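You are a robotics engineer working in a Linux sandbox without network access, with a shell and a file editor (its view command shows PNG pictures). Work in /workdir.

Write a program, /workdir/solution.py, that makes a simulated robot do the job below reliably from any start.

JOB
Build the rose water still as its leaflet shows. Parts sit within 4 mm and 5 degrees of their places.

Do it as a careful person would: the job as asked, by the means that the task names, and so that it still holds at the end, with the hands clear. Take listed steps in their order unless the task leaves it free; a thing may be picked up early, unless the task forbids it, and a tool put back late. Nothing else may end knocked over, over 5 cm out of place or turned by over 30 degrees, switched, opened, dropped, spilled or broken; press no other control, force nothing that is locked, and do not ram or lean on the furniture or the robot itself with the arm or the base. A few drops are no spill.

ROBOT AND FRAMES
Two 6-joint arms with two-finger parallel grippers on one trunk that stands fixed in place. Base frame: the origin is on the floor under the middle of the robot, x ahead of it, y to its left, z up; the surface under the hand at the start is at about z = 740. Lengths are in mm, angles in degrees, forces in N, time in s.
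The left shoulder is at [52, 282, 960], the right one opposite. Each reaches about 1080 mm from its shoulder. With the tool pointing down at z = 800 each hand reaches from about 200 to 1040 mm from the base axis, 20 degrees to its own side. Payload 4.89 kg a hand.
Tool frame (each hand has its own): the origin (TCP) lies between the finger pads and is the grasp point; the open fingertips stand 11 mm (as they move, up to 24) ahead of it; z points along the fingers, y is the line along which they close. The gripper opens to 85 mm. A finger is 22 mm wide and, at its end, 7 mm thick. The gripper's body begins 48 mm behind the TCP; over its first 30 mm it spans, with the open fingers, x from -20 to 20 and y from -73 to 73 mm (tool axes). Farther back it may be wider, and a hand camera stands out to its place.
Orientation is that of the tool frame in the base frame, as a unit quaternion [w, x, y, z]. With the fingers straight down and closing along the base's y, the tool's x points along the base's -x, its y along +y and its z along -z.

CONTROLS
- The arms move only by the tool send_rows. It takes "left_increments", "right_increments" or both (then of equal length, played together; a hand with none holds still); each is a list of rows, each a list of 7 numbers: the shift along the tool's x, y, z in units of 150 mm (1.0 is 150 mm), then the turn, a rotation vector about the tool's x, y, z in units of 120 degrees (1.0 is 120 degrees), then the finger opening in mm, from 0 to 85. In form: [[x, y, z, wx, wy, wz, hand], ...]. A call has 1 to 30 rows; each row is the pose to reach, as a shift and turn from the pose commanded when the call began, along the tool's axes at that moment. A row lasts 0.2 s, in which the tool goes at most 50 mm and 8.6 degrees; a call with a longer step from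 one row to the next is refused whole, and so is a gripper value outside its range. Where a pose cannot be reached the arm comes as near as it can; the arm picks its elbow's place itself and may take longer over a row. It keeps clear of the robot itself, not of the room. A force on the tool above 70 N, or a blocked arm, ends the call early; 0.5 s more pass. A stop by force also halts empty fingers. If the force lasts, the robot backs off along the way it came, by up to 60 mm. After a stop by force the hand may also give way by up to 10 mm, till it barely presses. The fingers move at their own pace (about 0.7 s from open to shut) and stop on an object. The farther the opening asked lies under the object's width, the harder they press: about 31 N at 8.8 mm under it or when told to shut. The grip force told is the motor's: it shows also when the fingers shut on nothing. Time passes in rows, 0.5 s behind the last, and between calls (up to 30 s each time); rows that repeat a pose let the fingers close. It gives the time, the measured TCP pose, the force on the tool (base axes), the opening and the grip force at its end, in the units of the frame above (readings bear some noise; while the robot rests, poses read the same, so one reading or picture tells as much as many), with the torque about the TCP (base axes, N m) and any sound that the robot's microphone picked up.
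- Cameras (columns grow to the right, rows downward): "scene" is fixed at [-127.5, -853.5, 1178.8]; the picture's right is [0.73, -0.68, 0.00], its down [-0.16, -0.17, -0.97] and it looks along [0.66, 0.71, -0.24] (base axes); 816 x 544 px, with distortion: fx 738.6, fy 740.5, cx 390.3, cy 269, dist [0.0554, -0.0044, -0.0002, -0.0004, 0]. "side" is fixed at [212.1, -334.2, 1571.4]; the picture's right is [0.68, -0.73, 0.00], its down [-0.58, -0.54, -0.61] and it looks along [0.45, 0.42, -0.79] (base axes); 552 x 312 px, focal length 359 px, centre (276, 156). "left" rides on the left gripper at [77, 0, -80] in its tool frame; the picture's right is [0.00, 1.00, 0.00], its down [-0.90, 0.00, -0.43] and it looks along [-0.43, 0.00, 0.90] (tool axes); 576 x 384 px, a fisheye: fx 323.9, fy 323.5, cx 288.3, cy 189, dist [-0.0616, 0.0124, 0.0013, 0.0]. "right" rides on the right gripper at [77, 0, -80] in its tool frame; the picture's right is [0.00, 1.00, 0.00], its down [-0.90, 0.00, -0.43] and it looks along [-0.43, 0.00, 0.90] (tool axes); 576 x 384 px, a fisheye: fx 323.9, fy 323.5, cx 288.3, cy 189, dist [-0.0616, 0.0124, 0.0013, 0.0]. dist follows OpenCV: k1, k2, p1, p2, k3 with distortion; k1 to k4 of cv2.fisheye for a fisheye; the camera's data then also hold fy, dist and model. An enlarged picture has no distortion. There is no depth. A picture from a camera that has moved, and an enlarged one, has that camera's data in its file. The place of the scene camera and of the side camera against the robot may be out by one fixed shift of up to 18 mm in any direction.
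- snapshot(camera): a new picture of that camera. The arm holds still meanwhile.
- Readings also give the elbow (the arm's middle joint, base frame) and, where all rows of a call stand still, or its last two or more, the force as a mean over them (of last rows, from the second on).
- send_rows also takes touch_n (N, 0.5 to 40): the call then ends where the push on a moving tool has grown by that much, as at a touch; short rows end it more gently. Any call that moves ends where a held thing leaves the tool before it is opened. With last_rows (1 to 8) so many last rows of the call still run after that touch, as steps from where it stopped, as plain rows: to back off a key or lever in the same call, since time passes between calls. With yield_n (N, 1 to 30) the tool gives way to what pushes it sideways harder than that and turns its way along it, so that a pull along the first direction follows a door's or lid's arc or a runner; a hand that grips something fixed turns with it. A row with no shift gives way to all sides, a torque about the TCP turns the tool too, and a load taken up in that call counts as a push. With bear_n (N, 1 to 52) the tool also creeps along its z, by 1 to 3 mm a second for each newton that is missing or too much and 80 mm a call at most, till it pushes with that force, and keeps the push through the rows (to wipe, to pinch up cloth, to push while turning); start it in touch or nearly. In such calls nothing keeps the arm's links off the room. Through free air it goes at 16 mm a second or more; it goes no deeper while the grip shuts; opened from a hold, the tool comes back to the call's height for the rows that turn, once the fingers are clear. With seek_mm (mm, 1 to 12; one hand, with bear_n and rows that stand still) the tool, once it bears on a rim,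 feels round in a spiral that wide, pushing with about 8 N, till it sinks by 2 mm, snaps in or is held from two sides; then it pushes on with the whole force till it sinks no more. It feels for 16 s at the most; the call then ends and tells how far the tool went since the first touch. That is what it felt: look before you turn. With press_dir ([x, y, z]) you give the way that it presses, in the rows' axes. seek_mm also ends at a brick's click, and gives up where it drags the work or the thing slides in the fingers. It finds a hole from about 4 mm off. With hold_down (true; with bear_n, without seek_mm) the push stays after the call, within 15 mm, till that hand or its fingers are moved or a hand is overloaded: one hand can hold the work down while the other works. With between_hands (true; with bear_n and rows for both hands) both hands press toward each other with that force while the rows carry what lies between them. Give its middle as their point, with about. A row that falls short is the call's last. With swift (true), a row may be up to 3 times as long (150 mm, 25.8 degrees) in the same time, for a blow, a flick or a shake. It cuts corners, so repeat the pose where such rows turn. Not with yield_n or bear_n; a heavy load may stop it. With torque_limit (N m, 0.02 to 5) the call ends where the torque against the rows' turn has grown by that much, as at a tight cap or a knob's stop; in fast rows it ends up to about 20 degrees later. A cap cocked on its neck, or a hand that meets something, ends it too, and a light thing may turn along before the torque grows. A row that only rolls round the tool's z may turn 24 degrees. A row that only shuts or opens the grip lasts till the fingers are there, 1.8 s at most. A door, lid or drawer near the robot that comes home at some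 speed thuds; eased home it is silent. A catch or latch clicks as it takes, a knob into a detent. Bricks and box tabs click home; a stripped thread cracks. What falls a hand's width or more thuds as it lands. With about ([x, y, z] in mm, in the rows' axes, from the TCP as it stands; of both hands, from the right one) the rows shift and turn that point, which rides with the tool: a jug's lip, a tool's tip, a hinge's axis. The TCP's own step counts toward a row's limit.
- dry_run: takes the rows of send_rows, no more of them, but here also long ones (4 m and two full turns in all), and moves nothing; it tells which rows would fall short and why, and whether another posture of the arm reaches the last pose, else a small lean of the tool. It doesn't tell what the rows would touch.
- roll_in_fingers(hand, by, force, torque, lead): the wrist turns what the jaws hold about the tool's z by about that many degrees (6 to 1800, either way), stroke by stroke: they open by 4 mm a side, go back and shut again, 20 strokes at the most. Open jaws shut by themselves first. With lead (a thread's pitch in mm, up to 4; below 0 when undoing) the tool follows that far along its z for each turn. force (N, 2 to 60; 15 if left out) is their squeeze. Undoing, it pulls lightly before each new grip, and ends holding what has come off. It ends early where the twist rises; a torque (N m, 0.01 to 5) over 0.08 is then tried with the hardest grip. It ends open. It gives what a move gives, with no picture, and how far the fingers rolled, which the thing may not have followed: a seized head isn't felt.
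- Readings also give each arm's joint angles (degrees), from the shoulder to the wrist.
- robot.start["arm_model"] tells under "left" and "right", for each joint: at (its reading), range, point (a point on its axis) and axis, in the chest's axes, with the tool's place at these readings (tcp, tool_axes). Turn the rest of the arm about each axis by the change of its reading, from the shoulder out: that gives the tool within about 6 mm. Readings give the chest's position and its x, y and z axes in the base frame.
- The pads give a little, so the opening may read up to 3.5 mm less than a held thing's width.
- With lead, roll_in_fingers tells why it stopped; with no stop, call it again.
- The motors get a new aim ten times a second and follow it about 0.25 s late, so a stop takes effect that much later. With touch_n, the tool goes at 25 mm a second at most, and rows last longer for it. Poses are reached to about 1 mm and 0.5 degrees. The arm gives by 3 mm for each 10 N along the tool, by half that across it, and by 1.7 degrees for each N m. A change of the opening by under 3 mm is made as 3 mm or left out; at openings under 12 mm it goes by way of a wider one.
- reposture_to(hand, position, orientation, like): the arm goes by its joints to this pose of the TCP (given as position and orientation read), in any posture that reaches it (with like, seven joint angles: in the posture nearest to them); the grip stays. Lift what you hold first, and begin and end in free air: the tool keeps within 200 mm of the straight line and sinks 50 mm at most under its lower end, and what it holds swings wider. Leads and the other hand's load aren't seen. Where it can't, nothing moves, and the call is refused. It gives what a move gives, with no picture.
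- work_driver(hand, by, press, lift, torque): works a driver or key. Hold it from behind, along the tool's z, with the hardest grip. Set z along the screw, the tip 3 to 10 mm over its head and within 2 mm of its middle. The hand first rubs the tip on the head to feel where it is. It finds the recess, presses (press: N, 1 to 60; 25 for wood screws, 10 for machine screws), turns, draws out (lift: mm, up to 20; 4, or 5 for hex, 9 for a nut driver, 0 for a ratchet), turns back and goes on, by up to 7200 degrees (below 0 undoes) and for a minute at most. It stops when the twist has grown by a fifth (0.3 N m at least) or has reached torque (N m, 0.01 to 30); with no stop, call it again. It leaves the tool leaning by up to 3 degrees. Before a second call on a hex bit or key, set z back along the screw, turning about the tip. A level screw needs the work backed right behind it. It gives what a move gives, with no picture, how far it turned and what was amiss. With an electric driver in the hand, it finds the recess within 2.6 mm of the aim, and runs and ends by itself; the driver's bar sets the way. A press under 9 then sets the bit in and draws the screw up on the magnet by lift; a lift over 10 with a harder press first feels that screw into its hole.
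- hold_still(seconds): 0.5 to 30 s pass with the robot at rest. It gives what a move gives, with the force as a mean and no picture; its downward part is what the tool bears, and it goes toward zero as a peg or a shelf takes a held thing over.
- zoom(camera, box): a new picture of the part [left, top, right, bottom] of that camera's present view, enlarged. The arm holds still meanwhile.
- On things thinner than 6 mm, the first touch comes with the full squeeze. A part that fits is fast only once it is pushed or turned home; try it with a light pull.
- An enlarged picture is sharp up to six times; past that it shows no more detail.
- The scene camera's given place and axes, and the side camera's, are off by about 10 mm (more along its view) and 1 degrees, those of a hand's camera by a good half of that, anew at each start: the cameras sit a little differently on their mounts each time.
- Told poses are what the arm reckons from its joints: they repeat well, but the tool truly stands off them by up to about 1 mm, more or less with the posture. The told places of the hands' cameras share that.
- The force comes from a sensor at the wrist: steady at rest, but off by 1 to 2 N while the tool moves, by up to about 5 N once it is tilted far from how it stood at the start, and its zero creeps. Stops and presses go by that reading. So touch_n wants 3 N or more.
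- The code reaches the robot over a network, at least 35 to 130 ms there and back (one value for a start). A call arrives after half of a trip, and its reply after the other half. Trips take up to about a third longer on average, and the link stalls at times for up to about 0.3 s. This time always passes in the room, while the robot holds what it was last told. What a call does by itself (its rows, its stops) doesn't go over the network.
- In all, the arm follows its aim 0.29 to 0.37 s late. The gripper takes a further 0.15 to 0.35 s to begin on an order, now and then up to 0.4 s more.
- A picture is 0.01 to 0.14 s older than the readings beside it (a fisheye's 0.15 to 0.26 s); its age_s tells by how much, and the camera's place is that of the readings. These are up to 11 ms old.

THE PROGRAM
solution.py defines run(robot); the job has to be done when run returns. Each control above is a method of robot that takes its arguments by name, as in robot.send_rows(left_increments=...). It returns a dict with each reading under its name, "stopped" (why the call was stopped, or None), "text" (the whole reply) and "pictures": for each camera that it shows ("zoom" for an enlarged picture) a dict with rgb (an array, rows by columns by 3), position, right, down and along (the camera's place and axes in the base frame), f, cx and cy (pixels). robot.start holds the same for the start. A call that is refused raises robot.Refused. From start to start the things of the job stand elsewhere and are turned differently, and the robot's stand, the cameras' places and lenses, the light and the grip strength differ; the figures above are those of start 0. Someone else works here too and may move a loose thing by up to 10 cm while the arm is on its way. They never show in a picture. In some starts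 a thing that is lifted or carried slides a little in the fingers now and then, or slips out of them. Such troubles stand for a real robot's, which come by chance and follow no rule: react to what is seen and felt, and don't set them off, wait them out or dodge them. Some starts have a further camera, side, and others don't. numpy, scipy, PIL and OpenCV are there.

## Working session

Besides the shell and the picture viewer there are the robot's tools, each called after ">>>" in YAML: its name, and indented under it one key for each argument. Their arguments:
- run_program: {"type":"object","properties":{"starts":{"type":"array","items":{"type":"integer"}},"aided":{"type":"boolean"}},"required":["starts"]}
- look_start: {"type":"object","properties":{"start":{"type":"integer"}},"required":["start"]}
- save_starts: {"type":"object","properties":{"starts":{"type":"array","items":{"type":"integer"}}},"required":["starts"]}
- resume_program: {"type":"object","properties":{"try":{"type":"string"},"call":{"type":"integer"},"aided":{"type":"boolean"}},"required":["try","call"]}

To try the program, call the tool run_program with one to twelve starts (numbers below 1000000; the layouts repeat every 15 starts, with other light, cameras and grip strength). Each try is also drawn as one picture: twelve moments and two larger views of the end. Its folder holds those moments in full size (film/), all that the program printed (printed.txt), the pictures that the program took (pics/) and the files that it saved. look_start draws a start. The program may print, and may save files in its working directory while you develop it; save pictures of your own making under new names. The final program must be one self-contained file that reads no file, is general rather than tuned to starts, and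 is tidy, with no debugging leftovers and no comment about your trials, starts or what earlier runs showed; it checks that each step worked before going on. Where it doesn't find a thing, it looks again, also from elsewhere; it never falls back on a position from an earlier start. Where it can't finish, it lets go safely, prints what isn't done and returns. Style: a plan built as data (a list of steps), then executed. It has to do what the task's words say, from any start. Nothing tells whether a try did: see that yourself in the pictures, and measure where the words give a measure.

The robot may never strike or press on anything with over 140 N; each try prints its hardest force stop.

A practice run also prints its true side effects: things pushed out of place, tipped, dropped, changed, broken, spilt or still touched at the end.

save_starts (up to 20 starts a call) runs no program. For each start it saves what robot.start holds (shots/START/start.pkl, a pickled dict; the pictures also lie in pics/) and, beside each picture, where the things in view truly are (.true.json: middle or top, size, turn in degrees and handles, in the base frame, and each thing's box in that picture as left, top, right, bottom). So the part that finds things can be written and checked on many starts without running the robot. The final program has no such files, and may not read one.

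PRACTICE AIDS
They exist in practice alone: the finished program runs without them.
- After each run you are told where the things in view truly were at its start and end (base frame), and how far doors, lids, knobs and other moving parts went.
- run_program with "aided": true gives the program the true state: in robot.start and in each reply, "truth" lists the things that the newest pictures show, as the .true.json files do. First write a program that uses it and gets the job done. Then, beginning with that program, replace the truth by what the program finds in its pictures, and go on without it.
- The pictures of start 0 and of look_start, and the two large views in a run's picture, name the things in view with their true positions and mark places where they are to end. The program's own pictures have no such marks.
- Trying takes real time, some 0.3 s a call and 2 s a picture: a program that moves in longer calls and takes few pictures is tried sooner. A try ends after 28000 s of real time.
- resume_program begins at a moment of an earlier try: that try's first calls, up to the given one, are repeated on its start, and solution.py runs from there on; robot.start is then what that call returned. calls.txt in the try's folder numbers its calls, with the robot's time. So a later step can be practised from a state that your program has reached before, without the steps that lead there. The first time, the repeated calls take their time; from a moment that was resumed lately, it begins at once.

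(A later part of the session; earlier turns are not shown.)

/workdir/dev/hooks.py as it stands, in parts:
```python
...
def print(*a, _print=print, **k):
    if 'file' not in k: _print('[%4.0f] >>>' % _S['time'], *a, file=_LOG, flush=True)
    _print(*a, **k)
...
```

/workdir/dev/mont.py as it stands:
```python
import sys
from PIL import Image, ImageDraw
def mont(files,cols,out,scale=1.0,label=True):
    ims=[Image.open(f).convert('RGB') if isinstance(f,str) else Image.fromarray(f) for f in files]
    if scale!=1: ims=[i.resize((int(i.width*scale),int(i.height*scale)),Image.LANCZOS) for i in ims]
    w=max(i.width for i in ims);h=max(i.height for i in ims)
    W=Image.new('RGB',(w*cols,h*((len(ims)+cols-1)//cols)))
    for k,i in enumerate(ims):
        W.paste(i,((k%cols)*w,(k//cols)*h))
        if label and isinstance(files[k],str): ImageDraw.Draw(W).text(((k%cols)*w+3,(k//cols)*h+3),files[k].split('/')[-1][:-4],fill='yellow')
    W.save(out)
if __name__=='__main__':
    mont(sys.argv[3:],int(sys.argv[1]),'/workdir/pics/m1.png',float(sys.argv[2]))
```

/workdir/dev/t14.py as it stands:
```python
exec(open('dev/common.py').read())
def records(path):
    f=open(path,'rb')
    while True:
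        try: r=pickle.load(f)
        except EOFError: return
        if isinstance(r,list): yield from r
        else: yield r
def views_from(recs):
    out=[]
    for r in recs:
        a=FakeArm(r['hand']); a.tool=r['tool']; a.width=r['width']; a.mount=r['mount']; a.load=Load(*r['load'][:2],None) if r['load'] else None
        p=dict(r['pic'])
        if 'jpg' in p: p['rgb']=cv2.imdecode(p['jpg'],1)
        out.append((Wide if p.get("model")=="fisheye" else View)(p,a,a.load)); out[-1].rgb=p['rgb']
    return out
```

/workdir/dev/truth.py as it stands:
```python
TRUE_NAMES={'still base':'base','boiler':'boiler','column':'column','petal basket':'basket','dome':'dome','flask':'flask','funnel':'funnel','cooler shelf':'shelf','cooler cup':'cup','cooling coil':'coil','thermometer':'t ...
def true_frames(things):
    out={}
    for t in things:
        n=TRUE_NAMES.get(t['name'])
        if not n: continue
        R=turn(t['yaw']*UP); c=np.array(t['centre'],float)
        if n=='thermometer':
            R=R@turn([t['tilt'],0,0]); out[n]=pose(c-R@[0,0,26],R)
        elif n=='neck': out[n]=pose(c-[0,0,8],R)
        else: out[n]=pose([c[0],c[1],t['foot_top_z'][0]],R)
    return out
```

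```bash
cd /workdir; cat src/g_find.py
```

```text
# ---------------------------------------------------------------------------------------------------- finding things

TABLE = 740.0
AREA = (300.0, -650.0), (1250.0, 750.0)
PITCH = 5.0

# Hue, its tolerance and the least saturation of the coloured materials, against the table's grey.
HUES = {"copper": (324, 14, 0.3), "brass": (283, 16, 0.3), "wood": (306, 8, 0.22), "pink": (18, 18, 0.25),
        "teal": (178, 45, 0.1)}


def ramp(value, low, high):
    return np.clip((value - low) / (high - low), 0, 1)


def blurred(image, sigma):
    return cv2.GaussianBlur(image, (0, 0), sigma)


class Wide(View):
    """A picture of much of the table. Its suits tell, from 0 to 1, how well each pixel suits each material."""

    def study(self, light, steepness):
        light = np.log(light + 8)
        spots = np.stack(np.meshgrid(*np.linspace(*AREA, 50).T, TABLE), axis=-1).reshape(-1, 3)
        columns, rows = self.project(spots[self.sees(spots, [])]).astype(int).T
        light -= np.median(light[rows, columns] if len(rows) > 20 else light.reshape(-1, 3), axis=0)
        red, blue, bright = light[..., 0] - light[..., 1], light[..., 2] - light[..., 1], light.mean(axis=2)
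        hue, saturation = np.degrees(np.arctan2(blue, red)), np.hypot(red, blue)
        suits = {name: ramp(np.abs((hue - middle + 180) % 360 - 180), 1.5 * width, 0.7 * width) *
                 ramp(saturation, 0.5 * least, 1.2 * least) for name, (middle, width, least) in HUES.items()}
        grey, edgy = ramp(saturation, 0.35, 0.18), ramp(steepness - 2.5 * self.grain, 0.008, 0.06)
        bold = np.maximum(1 - grey, ramp(bright, -0.6, -0.8)) * (1 - suits["teal"])
        plain = 1 - cv2.dilate(cv2.morphologyEx(bold, cv2.MORPH_OPEN, np.ones((7, 7))), np.ones((11, 11)))
        suits["wood"] *= ramp(saturation, 0.8, 0.6)
        suits["dark"] = grey * ramp(bright, -0.4, -0.75)
        suits["steel"] = suits["glass"] = ramp(blurred(edgy * plain, 1.5), 0.05, 0.6)
        suits["mesh"] = grey * (0.6 + 0.4 * suits["steel"])
        suits["paper"] = (blurred(bright, 3) - blurred(bright, 10)) / 0.08
        self.suits = Packed(np.dstack([suits[name] for name in MATERIALS]))

    def uncovered(self, placed):
        """A mask of the pixels that show neither the hand nor one of the (shape, frame) things, but for the plate."""
        mask = np.ones(self.size[::-1], np.float32)
        for shape, frame in [*self.own, *placed]:
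            for solid, hull in zip(shape.solids, shape.hulls):
                at = self.project(carry(frame, hull))
                if solid is not PLATE and self.holds(at).any():
                    cv2.fillConvexPoly(mask, cv2.convexHull(at[at[:, 0] > -1000].astype(np.int32)), 0)
        return Packed(cv2.erode(mask, np.ones((7, 7)), borderValue=0))


def nearest(views, frame):
    """The few nearest views that have the frame's origin in the picture."""
    showing = [view for view in views if view.sees(frame[None, :3, 3], [])[0]]
    return sorted(showing, key=lambda view: np.linalg.norm(view.eye - frame[:3, 3]))[:4]


def scattered(points, count):
    """The indices of some of the points that lie far from each other."""
    chosen, gap = [], np.full(len(points), np.inf)
    for _ in range(count):
        chosen.append(np.argmax(gap))
        gap = np.minimum(gap, np.linalg.norm(points - points[chosen[-1]], axis=1))
    return np.array(chosen)


class Evidence:
    """What several wide views agree on: for level planes over the table, how well each spot suits each material."""

    def __init__(self, views, placed, table, area=AREA):
        self.views, self.placed, self.table = views, placed, table
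        self.masks = [view.uncovered(placed) for view in views]
        self.spots = np.stack(np.meshgrid(*[np.arange(low, high, PITCH) for low, high in zip(*area)]), axis=-1)
        self.planes = {}

    def plane(self, height):
        """The summed suitability of each material and the number of views that see each spot."""
        if height not in self.planes:
            points = np.insert(self.spots, 2, self.table + height, axis=2)
            total, count = 0, 0
            for view, mask in zip(self.views, self.masks):
                at = view.project(points)
                seen = mask.at(at)
                total, count = total + view.suits.at(at) * seen[..., None], count + seen
            self.planes[height] = np.abs(np.moveaxis(total, 2, 0)).astype(np.float16, order="C"), count
        return self.planes[height]

    def response(self, points, materials, layer, unseen):
        """For each spot: the mean suitability at the points when they are moved there."""
        total = 0
        for (x, y, z), material in zip(points, materials):
            suits, count = self.plane(max(round(z / layer), 1) * layer)
            mean = (suits[material].astype(np.float32) + 0.7 * unseen) / (count + 0.7)
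            move = np.array([[1, 0, -round(x / PITCH)], [0, 1, -round(y / PITCH)]], np.float32)
            total = total + cv2.warpAffine(mean, move, mean.shape[::-1], flags=cv2.INTER_NEAREST)
        return total / len(points)

    def guesses(self, shape, rest):
        """The frames in which a shape, resting in the given way, suits the evidence best."""
        random, coarse = np.random.default_rng(0), 2 if shape.radius > 200 else 1
        covered = shape.hides(shape.points + 0.5 * shape.normals, carry(inverse(rest.frame), [1e4 * UP])[0])
        tops = np.flatnonzero((shape.normals @ rest.frame[2, :3] > 0.3) & ~covered)
        middle = carry(rest.frame, shape.points[tops]).mean(axis=0) * [1, 1, 0]
        on = carry(rest.frame, shape.points[tops]) - middle
        off = random.choice(on, 2000) + 13 * coarse * random.choice(around(1, 1, 32), 2000)
        off = off[cKDTree(on[:, :2]).query(off[:, :2])[0] > 9 * coarse]
        some, off = scattered(on, 24 * coarse ** 2), off[scattered(off, 20 * coarse)]
        own, main = shape.materials[tops][some], [np.bincount(shape.materials[tops]).argmax()] * len(off)
        scores = np.array([self.response(carry(spin(yaw), on[some]), own, 8 * coarse, 0.0) -
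                           0.7 * self.response(carry(spin(yaw), off), main, 8 * coarse, 0.7) for yaw in rest.yaws])
        peaks = np.argwhere((scores > 0.05) & (scores == ndimage.maximum_filter(scores, (3, 5, 5), mode="wrap")))
        frames = []
        for k, row, column in peaks[np.argsort(-scores[tuple(peaks.T)])][:200]:
            frame = pose([*self.spots[row, column], self.table]) @ spin(rest.yaws[k]) @ pose(-middle) @ rest.frame
            if len(frames) < 10 and sum(apart(shape, frame, other) < 40 for other in frames) < 4:
                frames.append(frame)
        return frames

    def tumbles(self, shape):
        """Frames in any attitude in which a shape suits the evidence, by a random search of many at once."""
        random, some = np.random.default_rng(0), scattered(shape.points, 48)
        material = np.bincount(shape.materials).argmax()
        planes = [self.plane(height) for height in range(0, 128, 8)]
        volume = np.array([(suits[material] + 0.2) / (count + 0.7) for suits, count in planes], np.float32) ** 2
        hull = shape.points[some] - shape.middle
        probes = np.vstack([0.9 * hull, hull + 12 * unit(shape.normals[some] + unit(hull))])

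        def score(frames):
            cells = (carry(frames, probes) - [*self.spots[0, 0], self.table]) / [PITCH, PITCH, 8]
            on, off = np.split(ndimage.map_coordinates(volume, cells.T[::-1], order=1, mode="nearest"), 2)
            return on.mean(axis=0) - 0.7 * off.mean(axis=0) + 0.2 * np.minimum(cells[:, :len(hull), 2].min(axis=1), 0)

        likely = volume[1:8].ravel().astype(float) ** 3
        layer, row, column = np.unravel_index(random.choice(len(likely), 6000, p=likely / likely.sum()), volume.shape)
        frames = pose(np.insert(self.spots[row, column], 2, self.table + 8 + 8 * layer, axis=1),
                      Rotation.from_quat(random.normal(size=(len(row), 4))).as_matrix())
        scores = score(frames)
        for size in np.geomspace(16, 2.5, 60):
            shift, twist = size * random.normal(size=(2, len(frames), 3))
            tries = pose(frames[:, :3, 3] + 0.5 * shift, turn(twist) @ frames[:, :3, :3])
            gains = np.maximum(score(tries) - scores, 0)
            frames[gains > 0], scores = tries[gains > 0], scores + gains
            best = np.argsort(-scores)[:len(scores) * 15 // 16]
            frames, scores = frames[best], scores[best]
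        frames = frames @ pose(-shape.middle)
        return frames[scattered(carry(frames, shape.points[some[:3]]).reshape(-1, 9), 16)]

    def agreement(self, shape, frame):
        """How well the colours suit a shape where the views show it."""
        pick = np.linspace(0, len(shape.points) - 1, 120).astype(int)
        points, values = carry(frame, shape.points[pick] + 0.5 * shape.normals[pick]), []
        for view in nearest(self.views, frame):
            seen = view.sees(points, [(shape, frame), *self.placed])
            values.extend(view.suits.at(view.project(points)[None])[0, np.arange(120), shape.materials[pick]][seen])
        return np.mean(np.abs(values)) if values else 0.0


def apart(shape, first, second):
    """How far a shape's middle is from one frame to another."""
    return np.linalg.norm(carry(first, [shape.middle]) - carry(second, [shape.middle]))


def bulk(name, frame):
    """The spot (x, y) over which most of a thing is."""
    return carry(frame, SHAPES[name].points)[:, :2].mean(axis=0)


def centred(name, rest, yaw, point):
    """The frame of a thing that rests, turned by a yaw, with its bulk over a point."""
    return pose(point) @ spin(yaw) @ pose([*-bulk(name, rest.frame), 0]) @ rest.frame


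def overlap(first, second):
    """The share of one (shape, frame) thing's surface that lies within the other's solids."""
    points, inside = carry(inverse(second[1]) @ first[1], first[0].points[::5]), False
    for solid, hull in zip(second[0].solids, second[0].hulls):
        local, corners = carry(inverse(solid.frame), points), carry(inverse(solid.frame), hull)
        inside = inside | np.all((local > corners.min(axis=0) - 1) & (local < corners.max(axis=0) + 1), axis=1)
    return np.mean(inside)


def loose_spread(name, frame, shift, angle, rise=0):
    """How a thing that rests on the table may be off: the turn of a round one that stands does not count."""
    stands = SYMMETRY.get(name) is ROUND and abs(frame[2, 2]) > 0.99
    return shift, shift, rise, 0, 0, 0 if stands else angle


Find = namedtuple("Find", "quality name frame")


class Scene:
    """What is known of the table: where the things are, which parts are fitted, and what else stands about."""

    def __init__(self):
        self.table = TABLE
        self.frames, self.laid_out, self.last_seen = {}, {}, {}
        self.fitted = []
        self.clutter = np.zeros((0, 3))
        self.doubt = 0.0

    def placed(self, *without):
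        """The (shape, frame) of the known things but some. With the base, the fitted parts are left out too."""
        left_out = [*without, *(self.fitted if "base" in without else [])]
        return [(SHAPES[name], frame) for name, frame in self.frames.items() if name not in left_out]

    def riders(self):
        return [(SHAPES[name], self.frames[name]) for name in self.fitted]

    def goal(self, step):
        """The frame that the step's part has when it is fitted."""
        own = np.array([joint.point for joint in step.joints], float)
        seats = np.array([carry(self.frames[joint.seat], [joint.seat_point])[0] for joint in step.joints])
        yaws = [np.degrees(np.arctan2(*(ends[-1] - ends[0])[1::-1])) for ends in (seats, own)]
        return pose(seats.mean(axis=0)) @ spin(yaws[0] - yaws[1]) @ pose(-own.mean(axis=0))

    def put(self, name, frame):
        """Notes where a thing is. The fitted parts go along with the base."""
        for rider in self.fitted if name == "base" else []:
            self.frames[rider] = frame @ inverse(self.frames[name]) @ self.frames[rider]
        self.frames[name] = frame

    def forget(self, name):
        self.last_seen[name] = self.frames.pop(name)
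        self.fitted = [other for other in self.fitted if other != name]

    def has_room(self, name, frame):
        thing = SHAPES[name], frame
        return all(max(overlap(thing, other), overlap(other, thing)) < 0.35 for other in self.placed(name))

    def rests(self, name):
        """The ways in which a thing may rest. A part that was lost may have fallen."""
        return [LAID_OUT[name], *(FALLEN.get(name, []) if name in self.last_seen else [])]

    def grounded(self, name, frame):
        """A frame on the table, lifted onto the still's plate if a part there would be over it."""
        if name in FALLEN and "base" in self.frames:
            middle = carry(inverse(self.frames["base"]) @ frame, [SHAPES[name].middle])[0]
            return shifted(frame, np.all(np.abs(middle[:2]) < PLATE.half[:2]) * PLATE_TOP * UP)
        return frame

    def guesses(self, evidence, name):
        """Frames in which a thing may be, each with how far it may be off."""
        shape, rests = SHAPES[name], self.rests(name)
        for rest in rests:
            for frame in evidence.guesses(shape, rest):
                shift, angle = 3 + shape.radius / 35, 0.45 * np.ptp(rest.yaws[:2])
                yield self.grounded(name, frame), loose_spread(name, frame, shift, angle)
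        for frame in evidence.tumbles(shape) if len(rests) > 1 else []:
            yield frame, (5, 5, 5, 12, 12, 12)

    def frames_at(self, name, spot):
        """The frames in which a thing may rest with its bulk over a spot (x, y)."""
        frames = [self.grounded(name, centred(name, rest, yaw, [*spot, self.table]))
                  for rest in self.rests(name) for yaw in rest.yaws]
        return [frame for frame in frames if self.has_room(name, frame)]

    def finds(self, evidence, names):
        """Where things may be, going by their colours and edges, the most convincing find first."""
        finds = []
        for name in names:
            for guess, spread in self.guesses(evidence, name):
                views = nearest(evidence.views, guess)
                if len(views) > 1 and self.has_room(name, guess):
                    frame, support, _ = fit(SHAPES[name], guess, views, self.placed(name), spread)
                    finds.append(Find(support * min(evidence.agreement(SHAPES[name], frame) / 0.65, 1), name, frame))
        return sorted(finds, key=lambda find: -find.quality)

    def search(self, views, names, least):
        """Looks for things and takes the most convincing finds that do not stand in each other's way."""
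        evidence = Evidence(views, [], self.table)
        for quality, name, frame in self.finds(evidence, [name for name in names if name not in self.frames]):
            if quality > least and name not in self.frames and self.has_room(name, frame):
                self.put(name, frame)

    def calibrate(self, arms, views):
        names = [name for name in self.frames if name != "leaflet"]
        placed, rise = calibrate_on_things(arms, views, [(SHAPES[name], self.frames[name]) for name in names])
        self.table += rise
        self.frames = {name: shifted(frame, rise * UP) for name, frame in self.frames.items()}
        self.frames.update({name: frame for name, (_, frame) in zip(names, placed)})

    def add_stand(self, views, part):
        """Adds the block or rest under a part, if the part is laid out on one."""
        name, seat, yaws = STANDS[part]
        if part in self.frames and self.frames[part][2, 2] > 0.99:
            guesses = self.frames[part] @ spin(np.array(yaws)) @ pose(-np.array(seat))
            views, spread = nearest(views, guesses[0]), (1, 1, 0, 0, 0, 6 * (len(yaws) > 1))
            if views and abs(guesses[0][2, 3] - self.table) < 4:
                fits = [fit(SHAPES[name], guess, views, self.placed(name), spread) for guess in guesses]
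                self.put(name, max(fits, key=lambda found: found.support).frame)

    def map_clutter(self, views):
        """Notes where the views agree that something stands on the table that is none of the known things."""
        evidence, solid, points = Evidence(views, self.placed(), self.table), True, []
        for height in range(16, 90, 12):
            suits, count = evidence.plane(height)
            solid = solid & (count > 1.5) & (suits[:MATERIALS.index("glass")].sum(axis=0) > 0.7 * count)
            solid = ndimage.binary_opening(solid, np.ones((2, 2)))
            points.append(np.insert(evidence.spots[solid], 2, self.table + height, axis=1))
        self.clutter = np.vstack(points)
        self.clear_clutter()

    def clear_clutter(self):
        """Drops the clutter that the known things account for."""
        known = np.vstack([carry(frame, shape.points) for shape, frame in self.placed()] + [UP])
        self.clutter = self.clutter[cKDTree(known[:, :2]).query(self.clutter[:, :2], distance_upper_bound=40)[0] > 30]
```

```bash
cd /workdir; python3 - <<'E'
import re
rows=[]
for l in open('runs/021_start207/log.txt'):
    m=re.match(r'\[\s*(\d+)\]\s+fit\d+ (inspect|climb)\s+thermo sup (\S+) n(\d+).*err \[\s*(\S+)\s+(\S+)\s+(\S+?)\s*\]',l)
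    if m:
        s=max(float(x.strip('*')) for x in m[3].split('/'))
        rows.append((int(m[1]),m[2],s,m[4],m[5],m[6],m[7]))
import itertools
for t,g in itertools.groupby(rows,key=lambda r:r[0]):
    g=list(g); print(max(g,key=lambda r:r[2]))
E
echo; for f in runs/0{17,18,19,21}_start*/log.txt; do grep -H -E 'finds0.. thermometer' $f | head -1 | cut -c1-200; done
```

```text
(943, 'climb', 0.14, '281', '-23.5', '1015.', '-5.7')
(984, 'climb', 0.16, '246', '-37.6', '1010.4', '14.5')
(1005, 'inspect', 0.16, '229', '-42.6', '1098.8', '-2.2')
(1026, 'climb', 0.19, '239', '-31.8', '932.2', '13.')
(1082, 'climb', 0.19, '237', '-44.9', '998.1', '13.9')
(1102, 'climb', 0.18, '245', '-31.5', '921.1', '15.7')
(1122, 'climb', 0.14, '277', '-49.4', '924.8', '0.4')
(1184, 'climb', 0.18, '242', '-44.7', '1012.1', '14.7')
(1203, 'inspect', 0.16, '242', '-48.', '914.3', '14.7')
(1222, 'inspect', 0.13, '294', '-39.7', '925.3', '0.')
(1284, 'climb', 0.18, '248', '-54.9', '1014.6', '-11.')
(1304, 'climb', 0.18, '244', '-32.8', '930.2', '9.6')
(1328, 'inspect', 0.55, '294', '1.2', '-1.2', '0.5')
(1376, 'climb', 0.11, '256', '-87.1', '-73.6', '255.5')
(1419, 'inspect', 0.6, '301', '1.1', '-2.', '0.5')

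runs/017_start7/log.txt:[  74]    finds001 thermometer 14 views 0.30@620,54/70 0.19@1216,-458/70 0.15@1236,-478/71 0.15@612,30/71 0.15@594,48/71 truth [620.0, 56.0, 750.0] 71
runs/018_start102/log.txt:[  75]    finds001 thermometer 14 views 0.28@808,-279/71 0.25@760,736/70 0.20@775,710/71 0.14@823,-259/71 0.13@807,-248/71 truth [808.0, -280.0, 750.0] 71
runs/019_start117/log.txt:[  77]    finds001 thermometer 14 views 0.31@807,-280/70 0.22@763,734/70 0.20@747,706/70 0.18@826,-285/71 0.17@767,707/71 truth [808.0, -280.0, 750.0] 71
runs/021_start207/log.txt:[  85]    finds001 thermometer 14 views 0.28@778,734/71 0.25@810,-280/70 0.20@751,706/70 0.20@763,707/71 0.18@773,712/71 truth [808.0, -280.0, 750.0] 71
```

```bash
cd /workdir; python3 - <<'E'
import re,glob,itertools,collections
out=collections.defaultdict(lambda:([],[]))
for f in sorted(glob.glob('runs/01[6-9]_start*/log.txt')+glob.glob('runs/021_start*/log.txt')):
    rows=[]
    for l in open(f):
        m=re.match(r'\[\s*(\d+)\]\s+fit\d+ (inspect|climb)\s+(\w+)\s+sup (\S+) n(\d+).*err \[\s*(\S+)\s+(\S+)\s+(\S+?)\s*\]',l)
        if m:
            s=max(float(x.strip('*')) for x in m[4].split('/'))
            try: e=(float(m[6])**2+float(m[7])**2+float(m[8])**2)**.5
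            except: continue
            rows.append((int(m[1]),m[3],s,e))
    for (t,n),g in itertools.groupby(rows,key=lambda r:r[:2]):
        b=max(g,key=lambda r:r[2])
        out[n][b[3]>5].append(b[2])
for n,(t,fa) in out.items():
    print(n,'true',sorted(t)[:8],len(t),'false',sorted(fa)[-6:],len(fa))
E
```

```text
funnel true [0.41, 0.63, 0.65, 0.68, 0.7, 0.71, 0.72, 0.74] 15 false [0.62, 0.64, 0.66, 0.68, 0.69, 0.7] 15
neck true [0.47, 0.51, 0.52, 0.53, 0.53, 0.53, 0.54, 0.54] 19 false [0.2, 0.2, 0.2, 0.21, 0.21, 0.22] 95
flask true [0.43, 0.43, 0.44, 0.44, 0.45, 0.47, 0.48, 0.49] 26 false [0.13, 0.16, 0.16, 0.25, 0.29, 0.29] 25
boiler true [0.33, 0.35, 0.38, 0.38, 0.47, 0.52, 0.53, 0.55] 30 false [0.23, 0.23, 0.24, 0.27, 0.46, 0.47] 200
dome true [0.59, 0.6, 0.6, 0.61, 0.61, 0.62, 0.62, 0.62] 29 false [0.19, 0.19, 0.3, 0.31, 0.32, 0.35] 37
thermo true [0.44, 0.45, 0.47, 0.49, 0.5, 0.52, 0.52, 0.54] 17 false [0.2, 0.2, 0.21, 0.23, 0.4, 0.45] 108
column true [0.41, 0.43, 0.44, 0.55, 0.58, 0.61, 0.61, 0.62] 19 false [0.07, 0.08, 0.08, 0.09, 0.11, 0.13] 11
basket true [0.42, 0.43, 0.44, 0.44, 0.56, 0.58, 0.64, 0.64] 20 false [0.5, 0.51, 0.52, 0.53, 0.54, 0.54] 26
shelf true [0.6, 0.64, 0.65, 0.69, 0.69, 0.71, 0.71] 7 false [0.1, 0.1, 0.12, 0.13, 0.15, 0.19] 8
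cup true [0.51, 0.66, 0.69, 0.74, 0.75, 0.79, 0.8, 0.81] 9 false [0.07, 0.08, 0.08, 0.1, 0.13, 0.14] 9
coil true [0.55, 0.65, 0.76, 0.77] 4 false [0.14, 0.14, 0.14, 0.21, 0.23, 0.69] 12
base true [0.35] 1 false [] 0
```

```bash
cd /workdir; ls dev; sed -n 1,200p dev/hooks.py; head -30 runs/021_start207/log.txt | cut -c1-260
```

```text
ba.py
build.sh
cal.pkl
collect1.py
collect2.py
collect3.py
common.py
ed.py
ex1.py
ex2.py
h_cfg.py
h_drop.py
h_miss.py
hooks.py
kin0.py
layouts.py
leaf.json
leaf.py
mkdata.py
mont.py
prof.py
prof2.py
rec.py
stats.py
sumr.sh
t.py
t1.py
t10.py
t11.py
t12.py
t13.py
t14.py
t15.py
t16.py
t17.py
t18.py
t19.py
t2.py
t20.py
t21.py
t22.py
t23.py
t24.py
t25.py
t26.py
t27.py
t28.py
t3.py
t30.py
t31.py
t32.py
t33.py
t34.py
t4.py
t5.py
t6.py
t7.py
t8.py
t9.py
truth.py
xy.pkl


# ======================================================================== development hooks (not in the final file)
import pickle as _pk, time as _tm, traceback as _tb, os as _os, sys as _sys, resource as _rs
_S = dict(job=None, truth={}, n=0, t0=_tm.time(), time=0.0, press=None)
np.set_printoptions(suppress=True, precision=1, linewidth=200)
_LOG = open('log.txt', 'w'); _PKL = open('log.pkl', 'wb')
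def _dump(r): _pk.dump(r, _PKL); _PKL.flush()
def _say(*a): print('[%4.0f]' % _S['time'], *a, flush=True, file=_LOG)
def print(*a, _print=print, **k):
    if 'file' not in k: _print('[%4.0f] >>>' % _S['time'], *a, file=_LOG, flush=True)
    _print(*a, **k)
class _Robot:
    def __init__(s, r): s.r = r; s.start = r.start; s.Refused = r.Refused; s.take(r.start); s.calls = 0
    def take(s, d):
        _S['time'] = d.get('time', _S['time'])
        if d.get('truth'): _S['raw'] = {**_S.get('raw', {}), **{t['name']: t for t in d['truth']}}
    def __getattr__(s, k):
        f = getattr(s.r, k)
        def g(**kw):
            d = f(**kw); s.take(d); s.calls += 1
            if d.get('stopped') and ('touch_n' not in kw or 'left the' in d['stopped']): _say('   STOPPED', k, d['stopped'][:90], 'call', s.calls)
            if d.get('sound') or d.get('sounds'): _say('   SOUND', d.get('sound') or d.get('sounds'))
            return d
        return g
def _true(name): return _S.get('raw', {}).get({v: k for k, v in TRUE_NAMES.items()}.get(name))
def _err(name, frame):
    t = _true(name)
    return 'err %s' % (carry(frame, [SHAPES[name].middle])[0] - t['centre']) if t else ''
def _tilt(f): return angle_between(f[:3, 2], UP)
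def _name(shape): return next((k for k, v in SHAPES.items() if v is shape), '?')
def _rgb(view): return cv2.imdecode(view._rec['pic']['jpg'], 1)
def _draw(view, things, others):
    im = _rgb(view)
    for shape, frame in things:
        P, T = view.outline(shape, frame, [p for p in list(things) + list(others) if p[0] is not shape])
        for u in view.project(P): cv2.circle(im, tuple(np.round(u * 16).astype(int)), 14, (0, 255, 0), -1, cv2.LINE_AA, 4)
    return im
def _recs(views): return [dict(v._rec, mount=v.arm.mount) for v in views]
def best_fit(shape, frame, views, others, spreads, pivot=None, riders=(), _orig=best_fit):
    fits = []
    global fit
    f0 = fit
    def spy(*a, **k): fits.append(f0(*a, **k)); return fits[-1]
    fit = spy
    try: found = _orig(shape, frame, views, others, spreads, pivot, riders)
    finally: fit = f0
    name = _name(shape); _S['n'] += 1; mid = [shape.middle]; who = _sys._getframe(1).f_code.co_name
    if who == 'sight': who = _sys._getframe(2).f_code.co_name
    ch = found.frame @ inverse(frame)
    _say('   fit%03d %-11s %-6s sup %s n%d d%s a%.1f %s tilt %.0f' % (_S['n'], who, name[:6], '/'.join('%.2f%s' % (f.support, '*' * (f is found)) for f in fits), found.count,
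         (carry(found.frame, mid) - carry(frame, mid))[0], np.linalg.norm(turn_vector(ch[:3, :3])), _err(name, found.frame), _tilt(found.frame)))
    cv2.imwrite('fit%03d_%s.jpg' % (_S['n'], name), np.hstack([_draw(v, [(shape, found.frame)] + [(s, ch @ f) for s, f in riders], others) for v in views])[..., ::-1])
    if who == 'inspect' and _S.get('dumped') is views: return found
    _S['dumped'] = views
    _dump(dict(n=_S['n'], who=who, name=name, frame=frame, views=_recs(views), others=[(_name(s), f) for s, f in others], spreads=spreads, pivot=pivot,
               riders=[(_name(s), f) for s, f in riders], found=tuple(found), truth=_true(name)))
    return found
def _vinit(self, picture, arm, load=None, _orig=View.__init__):
    _orig(self, picture, arm, load)
    pic = {k: v for k, v in picture.items() if k != 'rgb'}; pic['jpg'] = cv2.imencode('.png', np.asarray(picture['rgb']))[1]
    self._rec = dict(pic=pic, tool=arm.tool, width=arm.width, hand=arm.hand, load=tuple(load) if load else None)
View.__init__ = _vinit
def _wrap(cls, name, before=None, after=None):
    f = getattr(cls, name)
    def g(self, *a, **k):
        if before: before(self, *a, **k)
        r = f(self, *a, **k)
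        if after: after(self, r, *a, **k)
        return r
    setattr(cls, name, g)
def _finds(s, finds, ev, names):
    if len(names) == 1 and names[0] != 'leaflet' and s.frames:
        _S['n'] += 1; _dump(dict(n=_S['n'], who='finds', name=names[0], views=_recs(ev.views), scene=copy.deepcopy(s.__dict__), area=(ev.spots[0, 0], ev.spots[-1, -1] + 1), truth=_true(names[0])))
        _say('   finds%03d' % _S['n'], names[0], len(ev.views), 'views', ' '.join('%.2f@%d,%d/%d' % (f.quality, *carry(f.frame, [SHAPES[f.name].middle])[0, :2], _tilt(f.frame)) for f in finds[:5]), 'truth', *[(_true(names[0]) or {}).get(k) for k in ('centre', 'tilt')])
_wrap(Scene, 'finds', None, _finds)
_wrap(Scene, 'map_clutter', None, lambda s, r, views: _dump(dict(who='survey', views=_recs(views), scene=copy.deepcopy(s.__dict__), truth=_S.get('raw'))))
def _take(j, n, o): _say('PICK', n, o.arm.hand, 'cost %.1f' % o.cost, 'tilt %.0f' % angle_between((j.scene.frames[n] @ o.turn @ o.grip.tool)[:3, 2], -UP), 'call', j.robot.calls, 'real %.0f' % (_tm.time() - _S['t0']))
_wrap(Builder, 'pick', _take, lambda j, r, n, o: _say('   held width %.1f force' % o.arm.width, o.arm.force))
_wrap(Builder, 'hand_over', lambda j, g, h: _say('HANDOVER call', j.robot.calls), lambda j, r, g, h: _say('   handed width %.1f' % h.arm.width, h.arm.force))
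_wrap(Builder, 'put_down', lambda j, a, f: _say('PUT DOWN call', j.robot.calls))
_wrap(Builder, 'lower', None, lambda j, r, arm, *a: _say('   lower: %.1f above, force' % r, arm.force, 'call', j.robot.calls))
_wrap(Builder, 'push_home', None, lambda j, r, arm, n, short: _say('   PUSHED', n, '%.1f -> %.1f' % (short, r)))
def _play(a, r, tools, rest, **k):
    _S['played'] = a.reading['text']
    if _S['press'] is not None: _S['press'].append('%.1f:%.0f(%.0f)' % (a.tool[2, 3] - _S['floor'], a.force[2], np.hypot(*a.force[:2])))
_wrap(Arm, 'play', None, _play)
_wrap(Arm, 'press', lambda a, h, f: _S.update(press=[], floor=h), lambda a, r, *x: (_say('   press', *_S['press'][::2]), _S.update(press=None)))
_wrap(Arm, 'seek', lambda a, *x: _S.update(before=a.tool), lambda a, r, *x: _say('   SEEK', (a.tool - _S['before'])[:3, 3], a.force, _S['played'][:260].replace('\n', ' ')))
def _send(a, r, tools):
    if not r and not a.reading['stopped']:
        e = inverse(tools[-1]) @ a.tool
        _say('   SHORT', a.hand, 'rows', len(tools), e[:3, 3], turn_vector(e[:3, :3]), 'at', a.tool[:3, 3], 'joints', a.reading[a.hand + '_joint angles'], 'model', a.linkage.solve(tools[-1:])[0][0], 'call', a.robot.calls, '|', _S['played'][-300:].replace('\n', ' '))
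_wrap(Arm, 'send', None, _send)
_wrap(Watcher, 'locate', lambda j, n, *a, **k: _say('LOCATE', n, 'call', j.robot.calls), lambda j, r, n, *a, **k: _say('   LOCATED', n, _err(n, j.scene.frames[n]), 'tilt %.0f' % _tilt(j.scene.frames[n]), 'z %.0f' % (carry(j.scene.frames[n], SHAPES[n].points)[:, 2].min() - j.scene.table), 'true tilt', (_true(n) or {}).get('tilt')))
_wrap(Watcher, 'survey', None, lambda j, r: _say('surveyed: table %.1f missing' % j.scene.table, [n for n in LAID_OUT if n not in j.scene.frames], 'clutter', len(j.scene.clutter), _os.getcwd()))
@contextlib.contextmanager
def reported(title):
    try: yield
    except Exception as trouble:
        print(f"{title}: {trouble}.")
        if not isinstance(trouble, Setback): print('Trace', _tb.format_exc()[-600:])
def run(robot, _orig=run):
    try: _orig(_Robot(robot))
    except Exception: print(_tb.format_exc()[-700:])
    _say('end real %.0f cpu %.0f mem %.0f' % (_tm.time() - _S['t0'], _tm.process_time(), _rs.getrusage(_rs.RUSAGE_SELF).ru_maxrss / 1024))
[  85]    finds001 thermometer 14 views 0.28@778,734/71 0.25@810,-280/70 0.20@751,706/70 0.20@763,707/71 0.18@773,712/71 truth [808.0, -280.0, 750.0] 71
[  85] surveyed: table 738.8 missing [] clutter 8852 /workdir/runs/021_start207
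[  85] PICK boiler left cost 0.0 tilt 0 call 42 real 188
[ 127]    fit002 sight_part  boiler sup 0.78*/0.78 n311 d[-0.5 -0.5  1.7] a0.0 err [ 0.3 -0.2  1.1] tilt 0
[ 136]    fit003 sight_part  boiler sup 0.76*/0.76 n280 d[-0.  -0.1  1.4] a0.0 err [ 0.2 -0.3  0.8] tilt 0
[ 140]    held width 56.8 force [ 0.1 -0.6 -2.9]
[ 147]    fit004 sight_load  boiler sup 0.68*/0.69/0.69/0.69 n271 d[-0.8  0.6  0.5] a0.3 err [ 0.2 -0.2  0.3] tilt 1
[ 147]    fit005 sight_seats base   sup 0.61*/0.61 n639 d[-0.5  0.1  0.9] a0.2 err [0.3 0.1 0.8] tilt 0
[ 153]    lower: 0.9 above, force [-0.5 -0.2  1.1] call 58
[ 161]    fit006 sight_fitted boiler sup 0.80*/0.81 n311 d[0.6 0.  2. ] a0.1 err [0.  0.6 0.4] tilt 0
[ 161] PICK flask left cost 0.3 tilt 0 call 62 real 260
[ 171]    fit007 sight_part  flask  sup 0.61*/0.62 n269 d[-0.8  0.3  1. ] a0.0 err [-0.5  0.   0.4] tilt 0
[ 180]    fit008 sight_part  flask  sup 0.55*/0.54 n252 d[ 0.2 -0.   1.4] a0.0 err [-0.3 -0.   0.7] tilt 0
[ 184]    held width 20.7 force [-0.3 -0.4 -1. ]
[ 198]    fit009 sight_load  flask  sup 0.59*/0.61/0.47/0.60 n218 d[-0.   0.3  0.1] a0.5 err [0.4 0.5 1. ] tilt 0
[ 198]    fit010 sight_seats base   sup 0.44*/0.43 n320 d[-0.2  0.   1.2] a0.1 err [0.2 0.1 1. ] tilt 0
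[ 203]    lower: 1.6 above, force [-0.3 -0.1  1.7] call 79
[ 210]    press 1.5:4(1) 1.5:11(3) 1.4:18(2)
[ 232]    PUSHED flask 1.5 -> 1.0
[ 233]    fit011 sight_fitted flask  sup 0.48/0.62* n268 d[0.7 0.2 2.5] a0.2 err [-0.4 -0.2  0.8] tilt 0
[ 233] PICK column left cost 0.0 tilt 0 call 94 real 348
[ 241]    fit012 sight_part  column sup 0.59*/0.60 n229 d[-0.3 -0.2  1.5] a0.0 err [ 0.4 -0.3  0.3] tilt 0
[ 252] >>> Setback: the hand met something by the column.
[ 252] LOCATE column call 101
[ 262]    fit013 inspect     column sup 0.04*/0.04 n448 d[1.6 1.5 0.3] a0.0 err [ -8.  -67.9  -0.9] tilt 0
[ 262]    fit014 climb       column sup 0.05/0.09* n469 d[ 8.5 12.4 -0.4] a8.2 err [  0.5 -55.5  -1.3] tilt 8
[ 262]    fit015 climb       column sup 0.08*/0.08 n469 d[2.2 0.8 1.4] a3.8 err [  2.7 -54.7   0.1] tilt 11
[ 290]    finds016 column 5 views 0.35@688,246/0 0.34@688,245/171 0.34@688,246/173 0.34@688,246/173 0.33@688,246/176 truth [688.0, 246.0, 764.0] 0
[ 305]    fit017 inspect     column sup 0.65*/0.65 n449 d[0.1 0.3 1.3] a0.0 err [0.2 0.5 0.1] tilt 0
[ 305]    fit018 inspect     column sup 0.34*/0.34 n336 d[-0.3 -0.1  1.7] a2.0 err [ 0.3 -0.5  4.7] tilt 171
```

>>> look_start:
  start: 207

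```text
time: 0.0
left_position: [654.7, 343.9, 1075.3]
left_orientation: [0.0, 0.0, 1.0, 0.0]
left_contact_force: [0.0, 0.0, 0.0]
left_moment: [0.0, 0.0, 0.0]
left_width: 85.1
left_grasp_force: 0.1
left_joint angles: [-5.6, 13.1, 0.0, 85.2, 98.3, 90.0, -5.7]
left_elbow: [156.9, 422.8, 1373.9]
right_position: [518.6, -214.7, 1089.3]
right_orientation: [0.002, 0.003, 1.0, 0.001]
right_contact_force: [0.0, 0.0, 0.0]
right_moment: [0.0, 0.0, 0.0]
right_width: 85.1
right_grasp_force: 0.1
right_joint angles: [8.6, -0.6, 0.0, 98.6, 98.1, 89.9, 8.9]
right_elbow: [54.0, -414.1, 1385.1]
chest position: [-0.1, 0.1, 959.8]
chest axes: [[1.0, -0.0002, 0.0], [0.0002, 1.0, 0.0], [0.0, 0.0, 1.0]]
pictures: runs/022_start207/pics/000_scene.png, runs/022_start207/pics/000_right.png, runs/022_start207/pics/000_left.png, runs/022_start207/pics/000_side.png
```

View /workdir/runs/022_start207/pics/000_scene.png

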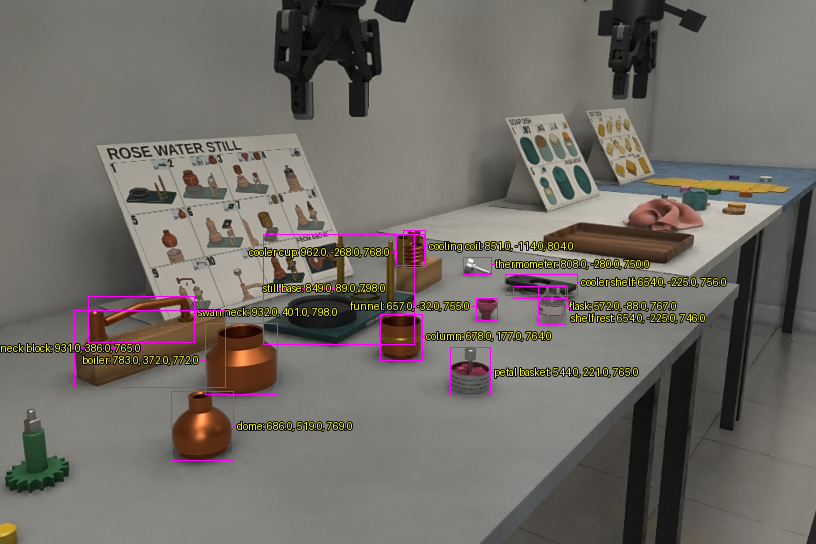

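```bash
cd /workdir; rm -f pics/m1.png; python3 dev/mont.py 1 0.6 runs/021_start207/fit159_thermometer.jpg runs/021_start207/fit684_thermometer.jpg; cat dev/common.py | head -80; cat dev/t34.py; ls data* 2>/dev/null | head
```

```text
import pickle,json,glob,sys,time,os
for _f in sorted(glob.glob('/workdir/src/*.py')): exec(compile(open(_f).read(),_f,'exec'))
np.set_printoptions(suppress=True,precision=2,linewidth=200)
sys.path.insert(0,'/workdir/dev')
from mont import mont
exec(open('/workdir/dev/truth.py').read())
def truth_of(start):
    T={}
    for f in glob.glob(f'/workdir/shots/{start%15}/pics/*.true.json'):
        for t in json.load(open(f))['things']: T[t['name']]=t
    return true_frames(T.values())
def draw(view,placed,scale=1,others=()):
    im=cv2.resize(view.rgb,None,fx=scale,fy=scale,interpolation=cv2.INTER_CUBIC)
    for shape,frame in placed:
        P,T=view.outline(shape,frame,[p for p in list(placed)+list(others) if p[0] is not shape])
        for u in view.project(P):
            cv2.circle(im,tuple(np.round(((u+.5)*scale-.5)*16).astype(int)),12,(0,255,0),-1,cv2.LINE_AA,4)
    return im
class FakeArm:
    def __init__(s,hand): s.hand=hand; s.mount=np.eye(4)
def views_of(path,key='full',arms=None,keep=lambda l:True):
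    L=pickle.load(open(path,'rb')); arms=arms or {h:FakeArm(h) for h in('left','right')}; out=[]
    for l in L:
        if not keep(l) or l.get(key) is None: continue
        a=arms[l['hand']]; a.tool=l['tool']; a.width=min(l.get('width',85),85); v=View(l[key],a); v.log=l; out.append(v)
    return arms,out
exec(open('dev/t14.py').read())
r=next(r for r in records('runs/019_start117/log.pkl') if r['who']=='survey'); v=views_from(r['views'][:1])[0]; NOM=inverse(v.tool)@v.told
run='020_start207'; arms={h:FakeArm(h) for h in('left','right')}
def load(name,hand,width):
    f=f'runs/{run}/pics/{name}'; p=json.load(open(f+'.json')); p['rgb']=cv2.imread(f+'.png')[...,::-1].copy(); a=arms[hand]; a.width=width; a.load=None; a.tool=np.eye(4)
    a.tool=Camera(p,a).told@inverse(NOM); v=(Wide if p.get('model')=='fisheye' else View)(p,a); v.rgb=p['rgb']; return v
names=sorted((os.path.basename(f)[:-4] for f in glob.glob(f'runs/{run}/pics/*.png')),key=lambda n:int(n.split('_')[0]))[4:]
cache='/tmp/s207.pkl'
if not os.path.exists(cache):
    wide=[]; pads=[]
    for n in names:
        if n.endswith('zoom'):
            pads.append(load(n,['left','right'][len(pads)//2],[50,20][len(pads)%2]))
            if len(pads)==4: break
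        else: wide.append(load(n,n.split('_')[1],85))
    sc=Scene()
    for a in arms.values(): calibrate_on_pads(a,[v for v in wide+pads if v.arm is a])
    for ns,least in (['base'],.12),(LAID_OUT,.3): sc.search(wide,ns,least); sc.calibrate(list(arms.values()),wide)
    sc.search(wide,LAID_OUT,.24); sc.search(wide,['leaflet'],.1)
    for p in STANDS: sc.add_stand(wide,p)
    pickle.dump((sc.__dict__,{h:a.mount for h,a in arms.items()}),open(cache,'wb'))
d,m=pickle.load(open(cache,'rb')); sc=Scene(); sc.__dict__.update(d)
for h in m: arms[h].mount=m[h]
for st in PLAN[:4]: sc.put(st.part,sc.goal(st)); sc.fitted.append(st.part)
sc.forget('basket'); shape=SHAPES['basket']
def centre(views):
    A=0;b=0
    for v in views:
        u=v.frame[:3,:3]@unit([*((v.size/2-v.centre)/v.focal),1]); P=np.eye(3)-np.outer(u,u); A=A+P; b=b+P@v.eye
    return np.linalg.solve(A,b)
def inspect(views,guesses):
    others=sc.placed('basket')
    fits=sorted((best_fit(shape,g,views,others,[loose_spread('basket',g,s,s,1) for s in(3,8)]) for g in guesses),key=lambda f:-f.support)
    return max((climb(shape,f,views,others) for f in fits[:4]),key=lambda f:f.support)
show=lambda f:'%.2f n%d at %s tilt %.0f'%(f.support,f.count,carry(f.frame,[shape.middle])[0].round(),angle_between(f.frame[:3,2],UP))
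for tilts in [90],[90,125]:
    FALLEN['basket']=[resting('basket',t,step=20) for t in tilts]; print('rests',tilts)
    wide=[load(f'{k}_left','left',4) for k in(194,196,202,205,207)]
    finds=sc.finds(Evidence(wide,sc.placed('basket'),sc.table,((500,-50),(900,350))),['basket'])
    print('  finds',[('%.2f'%f.quality,bulk('basket',f.frame).round(),round(float(angle_between(f.frame[:3,2],UP)))) for f in finds[:4]])
    spot=bulk('basket',finds[0].frame); near=[f.frame for f in finds if np.linalg.norm(bulk('basket',f.frame)-spot)<25][:8]
    print('  first inspect',show(inspect([load(f'{k}_zoom','left',4) for k in(210,214)],near+sc.frames_at('basket',spot))))
    for pair in (462,465),(504,507),(304,308),(249,252),(282,285),(339,342),(382,385),(454,457),(518,521),(217,220):
        vs=[load(f'{k}_zoom','left',4) for k in pair]; c=centre(vs)
        print('  ',pair,c.round(),show(inspect(vs,sc.frames_at('basket',c[:2]))),flush=True)
survey0.pkl
survey11.pkl
survey15.pkl
survey18.pkl
survey19.pkl
survey2.pkl
survey20.pkl
survey22.pkl
survey25.pkl
survey27.pkl
```

View /workdir/pics/m1.png

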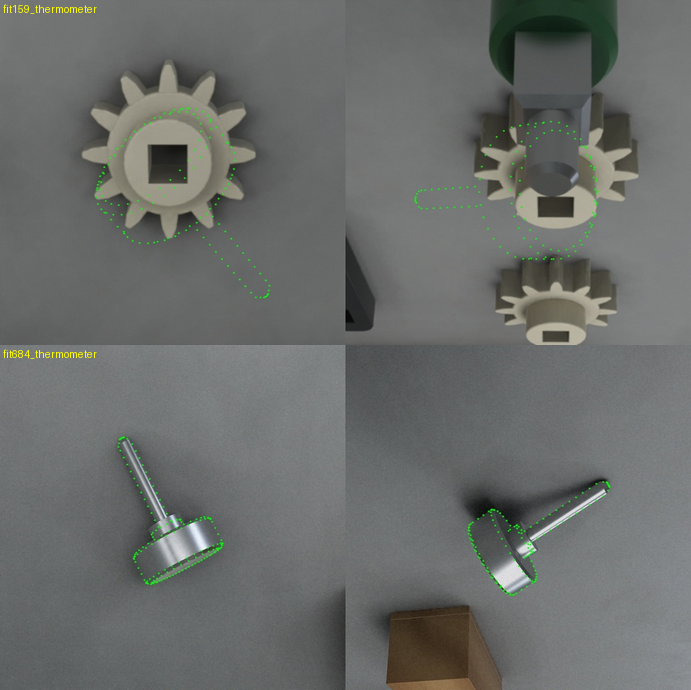

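```bash
cd /workdir; cat dev/t14.py; ls data; ls runs/*/log.pkl | wc -l; nproc; free -g
```

```text
exec(open('dev/common.py').read())
def records(path):
    f=open(path,'rb')
    while True:
        try: r=pickle.load(f)
        except EOFError: return
        if isinstance(r,list): yield from r
        else: yield r
def views_from(recs):
    out=[]
    for r in recs:
        a=FakeArm(r['hand']); a.tool=r['tool']; a.width=r['width']; a.mount=r['mount']; a.load=Load(*r['load'][:2],None) if r['load'] else None
        p=dict(r['pic'])
        if 'jpg' in p: p['rgb']=cv2.imdecode(p['jpg'],1)
        out.append((Wide if p.get("model")=="fisheye" else View)(p,a,a.load)); out[-1].rgb=p['rgb']
    return out
survey0.pkl
survey11.pkl
survey15.pkl
survey18.pkl
survey19.pkl
survey2.pkl
survey20.pkl
survey22.pkl
survey25.pkl
survey27.pkl
survey28.pkl
survey32.pkl
survey4.pkl
survey5.pkl
survey6.pkl
survey8.pkl
survey9.pkl
87
2
               total        used        free      shared  buff/cache   available
Mem:               3           0           3           0           0           3
Swap:              0           0           0
```

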